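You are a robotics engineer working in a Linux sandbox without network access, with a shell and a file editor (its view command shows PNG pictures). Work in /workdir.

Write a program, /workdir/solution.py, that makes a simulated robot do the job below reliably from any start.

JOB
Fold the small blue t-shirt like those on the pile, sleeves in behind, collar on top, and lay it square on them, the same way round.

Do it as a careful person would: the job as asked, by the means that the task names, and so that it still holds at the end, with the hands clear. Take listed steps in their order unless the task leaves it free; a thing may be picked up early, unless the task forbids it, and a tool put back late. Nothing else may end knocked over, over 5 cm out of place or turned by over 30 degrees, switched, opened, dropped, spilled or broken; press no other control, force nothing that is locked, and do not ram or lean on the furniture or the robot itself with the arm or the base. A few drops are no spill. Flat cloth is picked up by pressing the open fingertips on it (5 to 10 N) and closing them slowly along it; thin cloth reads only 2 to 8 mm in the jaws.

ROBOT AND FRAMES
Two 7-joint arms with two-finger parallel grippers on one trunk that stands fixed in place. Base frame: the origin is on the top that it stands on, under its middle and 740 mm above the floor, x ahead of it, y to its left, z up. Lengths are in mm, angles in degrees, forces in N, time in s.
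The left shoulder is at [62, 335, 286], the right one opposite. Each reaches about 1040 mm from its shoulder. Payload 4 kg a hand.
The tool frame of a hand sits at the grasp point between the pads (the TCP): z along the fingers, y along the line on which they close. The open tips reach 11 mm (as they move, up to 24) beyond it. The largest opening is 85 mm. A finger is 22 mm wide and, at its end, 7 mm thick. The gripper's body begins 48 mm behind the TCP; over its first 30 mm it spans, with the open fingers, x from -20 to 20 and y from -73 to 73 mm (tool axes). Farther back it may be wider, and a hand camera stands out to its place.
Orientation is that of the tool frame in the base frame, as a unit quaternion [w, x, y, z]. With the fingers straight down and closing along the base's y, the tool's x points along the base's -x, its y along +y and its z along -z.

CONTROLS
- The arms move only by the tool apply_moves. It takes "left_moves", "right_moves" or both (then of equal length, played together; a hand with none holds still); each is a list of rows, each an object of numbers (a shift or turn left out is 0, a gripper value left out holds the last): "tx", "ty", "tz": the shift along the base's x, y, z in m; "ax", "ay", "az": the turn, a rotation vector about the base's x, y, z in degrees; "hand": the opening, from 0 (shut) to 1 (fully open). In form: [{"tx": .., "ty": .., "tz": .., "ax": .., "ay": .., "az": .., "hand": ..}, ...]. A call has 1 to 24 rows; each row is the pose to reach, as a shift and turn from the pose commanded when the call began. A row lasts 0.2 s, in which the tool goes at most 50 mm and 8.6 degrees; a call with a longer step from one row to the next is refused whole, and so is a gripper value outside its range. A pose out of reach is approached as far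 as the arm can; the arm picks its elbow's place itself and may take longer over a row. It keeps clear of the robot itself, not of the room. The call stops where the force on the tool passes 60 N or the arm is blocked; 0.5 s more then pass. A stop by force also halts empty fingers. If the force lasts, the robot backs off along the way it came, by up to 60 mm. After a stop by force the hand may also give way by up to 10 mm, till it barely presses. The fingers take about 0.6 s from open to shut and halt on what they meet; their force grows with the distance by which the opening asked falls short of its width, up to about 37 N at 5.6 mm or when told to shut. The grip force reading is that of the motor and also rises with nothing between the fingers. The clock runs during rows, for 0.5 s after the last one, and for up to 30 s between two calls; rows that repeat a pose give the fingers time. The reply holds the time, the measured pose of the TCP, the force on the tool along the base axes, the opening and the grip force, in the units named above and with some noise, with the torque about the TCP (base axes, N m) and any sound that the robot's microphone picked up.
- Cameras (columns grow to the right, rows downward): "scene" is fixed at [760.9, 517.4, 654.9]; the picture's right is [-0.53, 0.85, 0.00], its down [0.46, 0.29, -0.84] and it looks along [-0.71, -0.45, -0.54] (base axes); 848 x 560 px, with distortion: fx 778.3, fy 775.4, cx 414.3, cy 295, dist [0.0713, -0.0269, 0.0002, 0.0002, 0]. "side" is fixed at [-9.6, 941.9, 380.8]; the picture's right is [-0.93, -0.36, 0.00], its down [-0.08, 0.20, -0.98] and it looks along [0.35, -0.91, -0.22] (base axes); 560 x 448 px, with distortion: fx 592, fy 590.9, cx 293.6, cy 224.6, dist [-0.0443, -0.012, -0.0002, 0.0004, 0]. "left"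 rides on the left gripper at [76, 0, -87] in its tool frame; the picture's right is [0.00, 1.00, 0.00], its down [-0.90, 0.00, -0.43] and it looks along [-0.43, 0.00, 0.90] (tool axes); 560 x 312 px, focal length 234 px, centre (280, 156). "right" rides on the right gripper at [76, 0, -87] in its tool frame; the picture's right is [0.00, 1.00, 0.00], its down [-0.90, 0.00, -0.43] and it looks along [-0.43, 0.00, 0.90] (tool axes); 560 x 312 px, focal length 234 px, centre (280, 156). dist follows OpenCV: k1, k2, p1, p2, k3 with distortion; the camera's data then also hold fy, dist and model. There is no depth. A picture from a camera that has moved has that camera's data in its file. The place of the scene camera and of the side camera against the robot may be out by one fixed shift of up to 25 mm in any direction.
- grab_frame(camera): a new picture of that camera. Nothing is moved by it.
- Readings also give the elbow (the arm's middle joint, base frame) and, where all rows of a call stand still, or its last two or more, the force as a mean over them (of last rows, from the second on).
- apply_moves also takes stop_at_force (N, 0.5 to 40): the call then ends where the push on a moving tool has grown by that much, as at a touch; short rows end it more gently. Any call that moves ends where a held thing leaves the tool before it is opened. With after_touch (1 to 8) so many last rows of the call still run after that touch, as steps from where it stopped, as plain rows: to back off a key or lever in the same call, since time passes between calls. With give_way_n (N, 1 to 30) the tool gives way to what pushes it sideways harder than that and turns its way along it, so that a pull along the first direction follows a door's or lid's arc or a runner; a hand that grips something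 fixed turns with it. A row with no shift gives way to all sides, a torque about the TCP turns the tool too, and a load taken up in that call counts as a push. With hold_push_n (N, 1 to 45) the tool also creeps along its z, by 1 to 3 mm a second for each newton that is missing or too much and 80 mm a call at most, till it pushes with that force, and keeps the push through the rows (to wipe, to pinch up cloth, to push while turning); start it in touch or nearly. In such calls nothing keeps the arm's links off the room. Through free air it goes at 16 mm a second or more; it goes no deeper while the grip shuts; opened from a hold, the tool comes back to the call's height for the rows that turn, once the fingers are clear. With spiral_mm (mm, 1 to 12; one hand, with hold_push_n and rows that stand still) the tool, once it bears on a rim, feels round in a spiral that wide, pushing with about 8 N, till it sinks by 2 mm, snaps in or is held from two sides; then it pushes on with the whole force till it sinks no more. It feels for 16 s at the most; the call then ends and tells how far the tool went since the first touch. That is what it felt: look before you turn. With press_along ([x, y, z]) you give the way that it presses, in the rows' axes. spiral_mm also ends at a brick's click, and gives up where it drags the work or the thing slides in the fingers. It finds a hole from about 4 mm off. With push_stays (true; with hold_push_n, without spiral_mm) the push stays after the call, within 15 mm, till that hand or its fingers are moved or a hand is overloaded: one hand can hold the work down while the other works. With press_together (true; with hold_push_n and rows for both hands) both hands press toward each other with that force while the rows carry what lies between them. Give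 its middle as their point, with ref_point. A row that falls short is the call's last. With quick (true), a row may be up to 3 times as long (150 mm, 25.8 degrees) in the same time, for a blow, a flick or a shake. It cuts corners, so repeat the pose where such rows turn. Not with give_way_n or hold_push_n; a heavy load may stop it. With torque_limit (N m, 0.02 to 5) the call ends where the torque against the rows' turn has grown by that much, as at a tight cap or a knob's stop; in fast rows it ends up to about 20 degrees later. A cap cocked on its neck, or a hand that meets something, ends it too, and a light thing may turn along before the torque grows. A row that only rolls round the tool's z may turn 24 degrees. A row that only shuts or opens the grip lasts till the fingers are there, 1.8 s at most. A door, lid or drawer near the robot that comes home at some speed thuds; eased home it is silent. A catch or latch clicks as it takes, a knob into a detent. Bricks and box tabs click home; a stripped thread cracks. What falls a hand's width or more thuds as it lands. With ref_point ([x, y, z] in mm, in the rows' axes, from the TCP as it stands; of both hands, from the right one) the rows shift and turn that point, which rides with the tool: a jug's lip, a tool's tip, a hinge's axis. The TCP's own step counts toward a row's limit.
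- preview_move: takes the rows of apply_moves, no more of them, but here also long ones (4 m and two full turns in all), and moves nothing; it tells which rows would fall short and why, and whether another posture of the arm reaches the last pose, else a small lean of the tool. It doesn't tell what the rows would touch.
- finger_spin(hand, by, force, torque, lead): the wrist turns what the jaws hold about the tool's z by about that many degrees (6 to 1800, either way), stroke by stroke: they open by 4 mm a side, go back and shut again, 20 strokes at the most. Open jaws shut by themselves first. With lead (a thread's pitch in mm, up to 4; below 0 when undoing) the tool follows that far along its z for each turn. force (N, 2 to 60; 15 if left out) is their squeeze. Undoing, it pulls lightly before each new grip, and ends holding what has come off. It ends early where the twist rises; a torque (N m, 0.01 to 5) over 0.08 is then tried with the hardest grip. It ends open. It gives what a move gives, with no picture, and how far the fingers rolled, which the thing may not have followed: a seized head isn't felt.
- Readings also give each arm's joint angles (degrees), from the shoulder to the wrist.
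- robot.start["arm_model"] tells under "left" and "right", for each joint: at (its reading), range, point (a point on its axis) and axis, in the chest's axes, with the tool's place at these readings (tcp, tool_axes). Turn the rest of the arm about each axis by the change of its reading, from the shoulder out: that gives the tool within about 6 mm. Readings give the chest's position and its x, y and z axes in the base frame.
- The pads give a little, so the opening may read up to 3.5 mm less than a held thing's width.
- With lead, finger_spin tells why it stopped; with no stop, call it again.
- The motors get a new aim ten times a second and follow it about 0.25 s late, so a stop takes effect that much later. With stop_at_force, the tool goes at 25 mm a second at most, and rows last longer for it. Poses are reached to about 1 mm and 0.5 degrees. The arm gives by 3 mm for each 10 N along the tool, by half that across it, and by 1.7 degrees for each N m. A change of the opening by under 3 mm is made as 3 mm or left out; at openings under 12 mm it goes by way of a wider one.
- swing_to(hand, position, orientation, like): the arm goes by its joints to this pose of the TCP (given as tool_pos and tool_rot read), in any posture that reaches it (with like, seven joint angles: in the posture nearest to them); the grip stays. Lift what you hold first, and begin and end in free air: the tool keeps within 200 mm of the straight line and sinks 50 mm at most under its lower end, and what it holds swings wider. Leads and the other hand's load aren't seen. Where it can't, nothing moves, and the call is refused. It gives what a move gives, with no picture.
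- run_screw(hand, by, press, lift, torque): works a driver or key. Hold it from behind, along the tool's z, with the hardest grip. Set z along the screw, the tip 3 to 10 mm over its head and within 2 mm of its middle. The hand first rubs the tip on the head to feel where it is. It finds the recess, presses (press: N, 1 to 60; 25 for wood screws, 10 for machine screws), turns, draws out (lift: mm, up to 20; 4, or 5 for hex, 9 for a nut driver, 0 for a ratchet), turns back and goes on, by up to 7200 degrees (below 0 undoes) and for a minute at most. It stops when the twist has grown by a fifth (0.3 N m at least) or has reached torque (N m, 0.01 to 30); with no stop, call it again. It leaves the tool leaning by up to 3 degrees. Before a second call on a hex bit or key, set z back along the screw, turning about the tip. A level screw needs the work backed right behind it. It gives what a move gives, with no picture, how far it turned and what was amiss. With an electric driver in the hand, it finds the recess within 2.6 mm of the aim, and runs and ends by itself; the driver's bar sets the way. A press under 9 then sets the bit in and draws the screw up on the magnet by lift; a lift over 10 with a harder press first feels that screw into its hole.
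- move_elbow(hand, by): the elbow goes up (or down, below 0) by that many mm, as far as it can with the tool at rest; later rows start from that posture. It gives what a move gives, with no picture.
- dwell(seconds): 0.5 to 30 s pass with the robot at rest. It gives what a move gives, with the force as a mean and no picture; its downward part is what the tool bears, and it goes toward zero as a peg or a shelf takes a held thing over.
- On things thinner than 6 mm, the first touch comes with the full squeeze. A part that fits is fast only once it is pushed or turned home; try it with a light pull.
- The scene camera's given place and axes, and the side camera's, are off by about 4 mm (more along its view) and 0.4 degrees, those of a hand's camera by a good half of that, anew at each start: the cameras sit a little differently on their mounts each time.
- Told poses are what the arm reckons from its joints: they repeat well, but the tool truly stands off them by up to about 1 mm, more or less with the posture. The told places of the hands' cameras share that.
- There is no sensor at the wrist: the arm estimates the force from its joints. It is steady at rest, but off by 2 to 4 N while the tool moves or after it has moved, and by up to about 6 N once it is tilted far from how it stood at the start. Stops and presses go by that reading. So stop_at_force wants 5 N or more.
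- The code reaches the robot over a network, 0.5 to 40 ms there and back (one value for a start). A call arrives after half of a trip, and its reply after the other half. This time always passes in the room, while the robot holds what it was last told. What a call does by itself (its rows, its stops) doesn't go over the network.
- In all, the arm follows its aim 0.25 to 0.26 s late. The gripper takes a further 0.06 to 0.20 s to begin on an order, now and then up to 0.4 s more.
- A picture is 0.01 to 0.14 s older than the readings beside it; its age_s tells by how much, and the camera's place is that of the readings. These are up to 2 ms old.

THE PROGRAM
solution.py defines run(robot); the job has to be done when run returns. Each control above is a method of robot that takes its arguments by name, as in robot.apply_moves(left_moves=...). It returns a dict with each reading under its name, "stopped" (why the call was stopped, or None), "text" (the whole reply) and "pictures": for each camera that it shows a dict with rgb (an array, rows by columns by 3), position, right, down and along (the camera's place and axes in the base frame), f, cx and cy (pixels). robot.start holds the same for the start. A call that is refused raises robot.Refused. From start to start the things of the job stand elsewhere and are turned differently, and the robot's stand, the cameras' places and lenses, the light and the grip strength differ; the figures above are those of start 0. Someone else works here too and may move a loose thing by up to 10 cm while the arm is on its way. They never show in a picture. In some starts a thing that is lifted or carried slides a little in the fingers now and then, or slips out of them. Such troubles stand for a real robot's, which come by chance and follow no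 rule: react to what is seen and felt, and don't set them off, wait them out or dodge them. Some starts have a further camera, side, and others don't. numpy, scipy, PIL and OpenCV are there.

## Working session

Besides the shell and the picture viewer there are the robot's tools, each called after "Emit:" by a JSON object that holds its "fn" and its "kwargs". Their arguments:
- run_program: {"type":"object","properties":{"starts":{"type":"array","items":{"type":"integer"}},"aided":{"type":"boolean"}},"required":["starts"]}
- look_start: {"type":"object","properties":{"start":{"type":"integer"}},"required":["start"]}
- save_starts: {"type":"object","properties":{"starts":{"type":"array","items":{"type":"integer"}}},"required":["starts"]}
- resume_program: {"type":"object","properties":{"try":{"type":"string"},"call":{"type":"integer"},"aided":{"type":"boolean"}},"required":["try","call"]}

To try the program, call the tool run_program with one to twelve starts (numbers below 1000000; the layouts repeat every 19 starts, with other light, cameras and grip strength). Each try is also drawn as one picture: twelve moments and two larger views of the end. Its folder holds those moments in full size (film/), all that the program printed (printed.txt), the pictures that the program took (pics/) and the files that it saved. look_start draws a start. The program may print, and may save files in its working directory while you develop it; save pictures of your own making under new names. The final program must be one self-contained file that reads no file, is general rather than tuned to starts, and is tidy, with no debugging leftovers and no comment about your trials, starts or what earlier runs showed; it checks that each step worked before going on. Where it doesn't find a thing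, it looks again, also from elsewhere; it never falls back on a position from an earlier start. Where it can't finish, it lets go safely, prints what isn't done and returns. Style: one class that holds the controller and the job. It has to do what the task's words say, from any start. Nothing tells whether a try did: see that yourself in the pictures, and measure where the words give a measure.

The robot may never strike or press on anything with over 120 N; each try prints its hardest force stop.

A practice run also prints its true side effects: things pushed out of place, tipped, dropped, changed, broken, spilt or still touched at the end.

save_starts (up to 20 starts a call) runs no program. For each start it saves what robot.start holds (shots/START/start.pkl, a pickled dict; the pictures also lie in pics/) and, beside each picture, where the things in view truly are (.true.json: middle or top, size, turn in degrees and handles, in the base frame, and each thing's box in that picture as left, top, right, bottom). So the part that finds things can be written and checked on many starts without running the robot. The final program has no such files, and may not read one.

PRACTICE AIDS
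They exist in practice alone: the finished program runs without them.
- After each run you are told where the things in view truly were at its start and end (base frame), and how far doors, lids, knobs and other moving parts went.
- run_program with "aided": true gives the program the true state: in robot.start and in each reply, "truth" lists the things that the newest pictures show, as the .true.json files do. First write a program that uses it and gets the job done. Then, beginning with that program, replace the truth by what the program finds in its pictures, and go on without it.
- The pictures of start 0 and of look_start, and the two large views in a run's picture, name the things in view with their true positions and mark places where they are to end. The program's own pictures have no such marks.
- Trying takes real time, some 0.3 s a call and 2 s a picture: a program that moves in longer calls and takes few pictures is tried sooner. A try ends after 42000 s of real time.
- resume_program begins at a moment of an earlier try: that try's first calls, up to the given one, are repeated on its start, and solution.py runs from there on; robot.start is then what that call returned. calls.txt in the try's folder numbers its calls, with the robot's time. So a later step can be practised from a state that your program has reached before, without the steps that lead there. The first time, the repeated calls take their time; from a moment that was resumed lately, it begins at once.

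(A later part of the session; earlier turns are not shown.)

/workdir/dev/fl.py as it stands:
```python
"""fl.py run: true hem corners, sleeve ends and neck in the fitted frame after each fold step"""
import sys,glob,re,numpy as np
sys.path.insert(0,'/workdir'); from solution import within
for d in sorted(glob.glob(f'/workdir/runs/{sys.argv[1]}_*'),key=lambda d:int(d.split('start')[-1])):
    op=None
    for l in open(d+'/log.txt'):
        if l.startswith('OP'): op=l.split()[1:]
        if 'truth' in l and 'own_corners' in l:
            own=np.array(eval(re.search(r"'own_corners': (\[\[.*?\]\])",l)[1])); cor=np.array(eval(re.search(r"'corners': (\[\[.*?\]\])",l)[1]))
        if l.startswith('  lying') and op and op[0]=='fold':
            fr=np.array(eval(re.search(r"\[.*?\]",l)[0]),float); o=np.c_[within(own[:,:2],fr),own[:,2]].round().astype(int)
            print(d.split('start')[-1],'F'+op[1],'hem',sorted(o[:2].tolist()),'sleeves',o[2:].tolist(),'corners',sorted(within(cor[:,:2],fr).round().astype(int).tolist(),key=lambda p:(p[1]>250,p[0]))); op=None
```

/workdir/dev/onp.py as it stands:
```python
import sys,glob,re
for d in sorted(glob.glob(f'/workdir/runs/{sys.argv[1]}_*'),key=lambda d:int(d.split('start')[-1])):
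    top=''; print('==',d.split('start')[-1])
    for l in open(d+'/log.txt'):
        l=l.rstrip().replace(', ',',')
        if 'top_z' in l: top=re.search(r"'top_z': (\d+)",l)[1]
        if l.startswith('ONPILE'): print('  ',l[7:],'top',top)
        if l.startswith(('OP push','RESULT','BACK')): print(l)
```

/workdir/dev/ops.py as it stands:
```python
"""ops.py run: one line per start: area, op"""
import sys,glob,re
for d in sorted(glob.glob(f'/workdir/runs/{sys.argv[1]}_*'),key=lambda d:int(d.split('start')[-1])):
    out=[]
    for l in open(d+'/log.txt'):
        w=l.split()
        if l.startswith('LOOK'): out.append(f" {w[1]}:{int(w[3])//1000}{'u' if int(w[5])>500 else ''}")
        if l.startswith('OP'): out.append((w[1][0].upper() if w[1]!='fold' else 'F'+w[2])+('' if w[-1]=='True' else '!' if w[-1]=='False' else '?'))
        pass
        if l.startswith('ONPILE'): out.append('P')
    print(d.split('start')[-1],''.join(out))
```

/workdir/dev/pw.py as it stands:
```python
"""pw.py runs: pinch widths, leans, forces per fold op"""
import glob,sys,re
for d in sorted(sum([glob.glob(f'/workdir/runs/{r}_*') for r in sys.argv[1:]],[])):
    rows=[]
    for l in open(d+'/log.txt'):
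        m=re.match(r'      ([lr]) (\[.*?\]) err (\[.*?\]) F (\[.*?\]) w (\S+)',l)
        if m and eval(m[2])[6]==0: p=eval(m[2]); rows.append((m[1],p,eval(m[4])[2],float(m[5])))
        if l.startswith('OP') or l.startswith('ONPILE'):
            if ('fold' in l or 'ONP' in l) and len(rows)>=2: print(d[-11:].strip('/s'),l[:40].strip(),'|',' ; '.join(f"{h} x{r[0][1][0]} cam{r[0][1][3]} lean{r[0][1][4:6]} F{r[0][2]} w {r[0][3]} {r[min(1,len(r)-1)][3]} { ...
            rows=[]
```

Emit:
{"fn": "run_program", "kwargs": {"starts": [76,77,78,79,80,81,82,83,84,85,86,87], "aided": true}}

```text
start 76: the program ran to its end; ended at 657 s after 310 calls; force stops 0; side effects: none; picture: runs/034_start76/film.png
truly, at the start (base frame, mm): small blue t-shirt middle [222.0, 213.0, 26.0], its own corners (two of the hem, then the upper outer ends) [[206.0, 223.0, 1.0], [229.0, 160.0, 1.0], [244.0, 121.0, 5.0], [170.0, 297.0, 1.0]], the middle of its top edge [202.0, 100.0, 1.0], 24% lying open; folded old t-shirt middle [164.0, 520.0, 31.0], turned 91.0 degrees; folded old t-shirt middle [165.0, 528.0, 10.0], turned 89.0 degrees
truly, at the end (base frame, mm): small blue t-shirt middle [201.0, 516.0, 56.0], its own corners (two of the hem, then the upper outer ends) [[221.0, 455.0, 67.0], [231.0, 570.0, 62.0], [115.0, 531.0, 55.0], [133.0, 542.0, 54.0]], the middle of its top edge [69.0, 516.0, 44.0], 27% lying open

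start 77: the program ran to its end; ended at 813 s after 375 calls; force stops 0; side effects: none; picture: runs/034_start77/film.png
truly, at the start (base frame, mm): small blue t-shirt middle [170.0, 176.0, 26.0], its own corners (two of the hem, then the upper outer ends) [[151.0, 180.0, 1.0], [193.0, 128.0, 1.0], [220.0, 95.0, 5.0], [94.0, 239.0, 1.0]], the middle of its top edge [186.0, 62.0, 1.0], 24% lying open; folded old t-shirt middle [164.0, 520.0, 31.0], turned 91.0 degrees; folded old t-shirt middle [165.0, 528.0, 10.0], turned 89.0 degrees
truly, at the end (base frame, mm): small blue t-shirt middle [289.0, 47.0, 14.0], its own corners (two of the hem, then the upper outer ends) [[191.0, 5.0, 2.0], [96.0, 94.0, 3.0], [316.0, -95.0, 8.0], [323.0, 27.0, 1.0]], the middle of its top edge [386.0, 7.0, 2.0], 49% lying open
The fold did not come out neatly: beginning again.
Not done: the shirt does not come to lie smooth.

start 78: the program ran to its end; ended at 850 s after 384 calls; force stops 0; side effects: none; picture: runs/034_start78/film.png
truly, at the start (base frame, mm): small blue t-shirt middle [-19.0, -183.0, 26.0], its own corners (two of the hem, then the upper outer ends) [[0.0, -183.0, 1.0], [-53.0, -142.0, 1.0], [-87.0, -117.0, 5.0], [70.0, -226.0, 1.0]], the middle of its top edge [-63.0, -77.0, 1.0], 24% lying open
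truly, at the end (base frame, mm): small blue t-shirt middle [308.0, -133.0, 11.0], its own corners (two of the hem, then the upper outer ends) [[286.0, 23.0, 15.0], [71.0, -175.0, 10.0], [313.0, 31.0, 13.0], [415.0, -119.0, 24.0]], the middle of its top edge [438.0, -115.0, 10.0], 45% lying open
The fold did not come out neatly: beginning again.
Not done: the shirt does not come to lie smooth.

start 79: the program ran to its end; ended at 765 s after 346 calls; force stops 0; side effects: none; picture: runs/034_start79/film.png
truly, at the start (base frame, mm): small blue t-shirt middle [250.0, 113.0, 26.0], its own corners (two of the hem, then the upper outer ends) [[234.0, 124.0, 1.0], [253.0, 60.0, 1.0], [266.0, 20.0, 5.0], [204.0, 201.0, 1.0]], the middle of its top edge [222.0, 2.0, 1.0], 24% lying open; folded old t-shirt middle [164.0, 520.0, 31.0], turned 91.0 degrees; folded old t-shirt middle [164.0, 528.0, 10.0], turned 89.0 degrees
truly, at the end (base frame, mm): small blue t-shirt middle [263.0, 82.0, 14.0], its own corners (two of the hem, then the upper outer ends) [[270.0, 177.0, 5.0], [247.0, 354.0, 8.0], [266.0, 22.0, 23.0], [259.0, -44.0, 1.0]], the middle of its top edge [278.0, -96.0, 19.0], 40% lying open
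The fold did not come out neatly: beginning again.
The fold did not come out neatly: beginning again.
Not done: the shirt does not come to lie smooth.

start 80: the program ran to its end; ended at 726 s after 330 calls; force stops 0; side effects: none; picture: runs/034_start80/film.png
truly, at the start (base frame, mm): small blue t-shirt middle [261.0, 206.0, 26.0], its own corners (two of the hem, then the upper outer ends) [[242.0, 210.0, 1.0], [284.0, 158.0, 1.0], [310.0, 125.0, 5.0], [185.0, 270.0, 1.0]], the middle of its top edge [277.0, 92.0, 1.0], 23% lying open; folded old t-shirt middle [164.0, 520.0, 31.0], turned 91.0 degrees; folded old t-shirt middle [165.0, 528.0, 10.0], turned 89.0 degrees
truly, at the end (base frame, mm): small blue t-shirt middle [192.0, 526.0, 58.0], its own corners (two of the hem, then the upper outer ends) [[224.0, 493.0, 72.0], [227.0, 570.0, 68.0], [132.0, 489.0, 43.0], [114.0, 538.0, 53.0]], the middle of its top edge [62.0, 532.0, 44.0], 28% lying open

start 81: the program ran to its end; ended at 311 s after 140 calls; force stops 0; side effects: none; picture: runs/034_start81/film.png
truly, at the start (base frame, mm): small blue t-shirt middle [124.0, -164.0, 26.0], its own corners (two of the hem, then the upper outer ends) [[139.0, -176.0, 1.0], [122.0, -111.0, 1.0], [110.0, -70.0, 5.0], [168.0, -253.0, 1.0]], the middle of its top edge [154.0, -54.0, 1.0], 24% lying open; folded old t-shirt middle [136.0, -520.0, 31.0], turned -89.0 degrees; folded old t-shirt middle [135.0, -528.0, 10.0], turned -91.0 degrees
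truly, at the end (base frame, mm): small blue t-shirt middle [94.0, -523.0, 58.0], its own corners (two of the hem, then the upper outer ends) [[64.0, -477.0, 64.0], [66.0, -569.0, 69.0], [130.0, -591.0, 59.0], [178.0, -558.0, 57.0]], the middle of its top edge [233.0, -525.0, 43.0], 28% lying open

start 82: the program ran to its end; ended at 500 s after 233 calls; force stops 0; side effects: none; picture: runs/034_start82/film.png
truly, at the start (base frame, mm): small blue t-shirt middle [238.0, 183.0, 26.0], its own corners (two of the hem, then the upper outer ends) [[219.0, 182.0, 1.0], [273.0, 143.0, 1.0], [308.0, 119.0, 5.0], [147.0, 223.0, 1.0]], the middle of its top edge [285.0, 78.0, 1.0], 24% lying open; folded old t-shirt middle [164.0, 520.0, 31.0], turned 91.0 degrees; folded old t-shirt middle [164.0, 528.0, 10.0], turned 89.0 degrees
truly, at the end (base frame, mm): small blue t-shirt middle [201.0, 521.0, 58.0], its own corners (two of the hem, then the upper outer ends) [[235.0, 479.0, 66.0], [237.0, 570.0, 70.0], [120.0, 569.0, 59.0], [135.0, 553.0, 51.0]], the middle of its top edge [71.0, 521.0, 43.0], 26% lying open

start 83: the program ran to its end; ended at 379 s after 176 calls; force stops 0; side effects: none; picture: runs/034_start83/film.png
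truly, at the start (base frame, mm): small blue t-shirt middle [202.0, 132.0, 26.0], its own corners (two of the hem, then the upper outer ends) [[185.0, 140.0, 1.0], [212.0, 79.0, 1.0], [230.0, 41.0, 5.0], [144.0, 212.0, 1.0]], the middle of its top edge [189.0, 18.0, 1.0], 24% lying open; folded old t-shirt middle [214.0, 520.0, 31.0], turned 91.0 degrees; folded old t-shirt middle [215.0, 528.0, 10.0], turned 89.0 degrees
truly, at the end (base frame, mm): small blue t-shirt middle [243.0, 524.0, 56.0], its own corners (two of the hem, then the upper outer ends) [[249.0, 473.0, 48.0], [267.0, 558.0, 69.0], [188.0, 533.0, 43.0], [149.0, 553.0, 52.0]], the middle of its top edge [107.0, 517.0, 43.0], 29% lying open

start 84: the program ran to its end; ended at 437 s after 209 calls; force stops 0; side effects: none; picture: runs/034_start84/film.png
truly, at the start (base frame, mm): small blue t-shirt middle [259.0, 125.0, 26.0], its own corners (two of the hem, then the upper outer ends) [[241.0, 130.0, 1.0], [280.0, 76.0, 1.0], [306.0, 43.0, 5.0], [186.0, 192.0, 1.0]], the middle of its top edge [272.0, 11.0, 1.0], 24% lying open; folded old t-shirt middle [164.0, 520.0, 31.0], turned 91.0 degrees; folded old t-shirt middle [164.0, 528.0, 10.0], turned 89.0 degrees
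truly, at the end (base frame, mm): small blue t-shirt middle [203.0, 527.0, 57.0], its own corners (two of the hem, then the upper outer ends) [[238.0, 467.0, 69.0], [238.0, 560.0, 66.0], [114.0, 569.0, 57.0], [119.0, 548.0, 61.0]], the middle of its top edge [67.0, 528.0, 43.0], 27% lying open

start 85: the program ran to its end; ended at 549 s after 249 calls; force stops 0; side effects: none; picture: runs/034_start85/film.png
truly, at the start (base frame, mm): small blue t-shirt middle [234.0, 135.0, 26.0], its own corners (two of the hem, then the upper outer ends) [[217.0, 145.0, 1.0], [241.0, 82.0, 1.0], [256.0, 43.0, 5.0], [181.0, 219.0, 1.0]], the middle of its top edge [215.0, 22.0, 1.0], 24% lying open; folded old t-shirt middle [164.0, 520.0, 31.0], turned 91.0 degrees; folded old t-shirt middle [165.0, 528.0, 10.0], turned 89.0 degrees
truly, at the end (base frame, mm): small blue t-shirt middle [202.0, 526.0, 56.0], its own corners (two of the hem, then the upper outer ends) [[223.0, 470.0, 65.0], [238.0, 583.0, 69.0], [129.0, 548.0, 51.0], [130.0, 548.0, 44.0]], the middle of its top edge [69.0, 533.0, 43.0], 28% lying open

start 86: the program ran to its end; ended at 460 s after 227 calls; force stops 0; side effects: none; picture: runs/034_start86/film.png
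truly, at the start (base frame, mm): small blue t-shirt middle [206.0, 120.0, 26.0], its own corners (two of the hem, then the upper outer ends) [[190.0, 130.0, 1.0], [211.0, 67.0, 1.0], [225.0, 27.0, 5.0], [157.0, 206.0, 1.0]], the middle of its top edge [183.0, 8.0, 1.0], 23% lying open; folded old t-shirt middle [164.0, 520.0, 31.0], turned 91.0 degrees; folded old t-shirt middle [165.0, 528.0, 10.0], turned 89.0 degrees
truly, at the end (base frame, mm): small blue t-shirt middle [194.0, 527.0, 57.0], its own corners (two of the hem, then the upper outer ends) [[235.0, 495.0, 70.0], [235.0, 568.0, 77.0], [105.0, 558.0, 49.0], [113.0, 545.0, 50.0]], the middle of its top edge [57.0, 524.0, 43.0], 28% lying open

start 87: the program ran to its end; ended at 376 s after 174 calls; force stops 0; side effects: none; picture: runs/034_start87/film.png
truly, at the start (base frame, mm): small blue t-shirt middle [184.0, 102.0, 26.0], its own corners (two of the hem, then the upper outer ends) [[165.0, 103.0, 1.0], [215.0, 59.0, 1.0], [247.0, 31.0, 5.0], [99.0, 152.0, 1.0]], the middle of its top edge [219.0, -7.0, 1.0], 24% lying open; folded old t-shirt middle [164.0, 520.0, 31.0], turned 91.0 degrees; folded old t-shirt middle [164.0, 528.0, 10.0], turned 89.0 degrees
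truly, at the end (base frame, mm): small blue t-shirt middle [205.0, 514.0, 56.0], its own corners (two of the hem, then the upper outer ends) [[213.0, 464.0, 59.0], [245.0, 580.0, 70.0], [172.0, 583.0, 57.0], [91.0, 512.0, 43.0]], the middle of its top edge [68.0, 535.0, 43.0], 28% lying open
```

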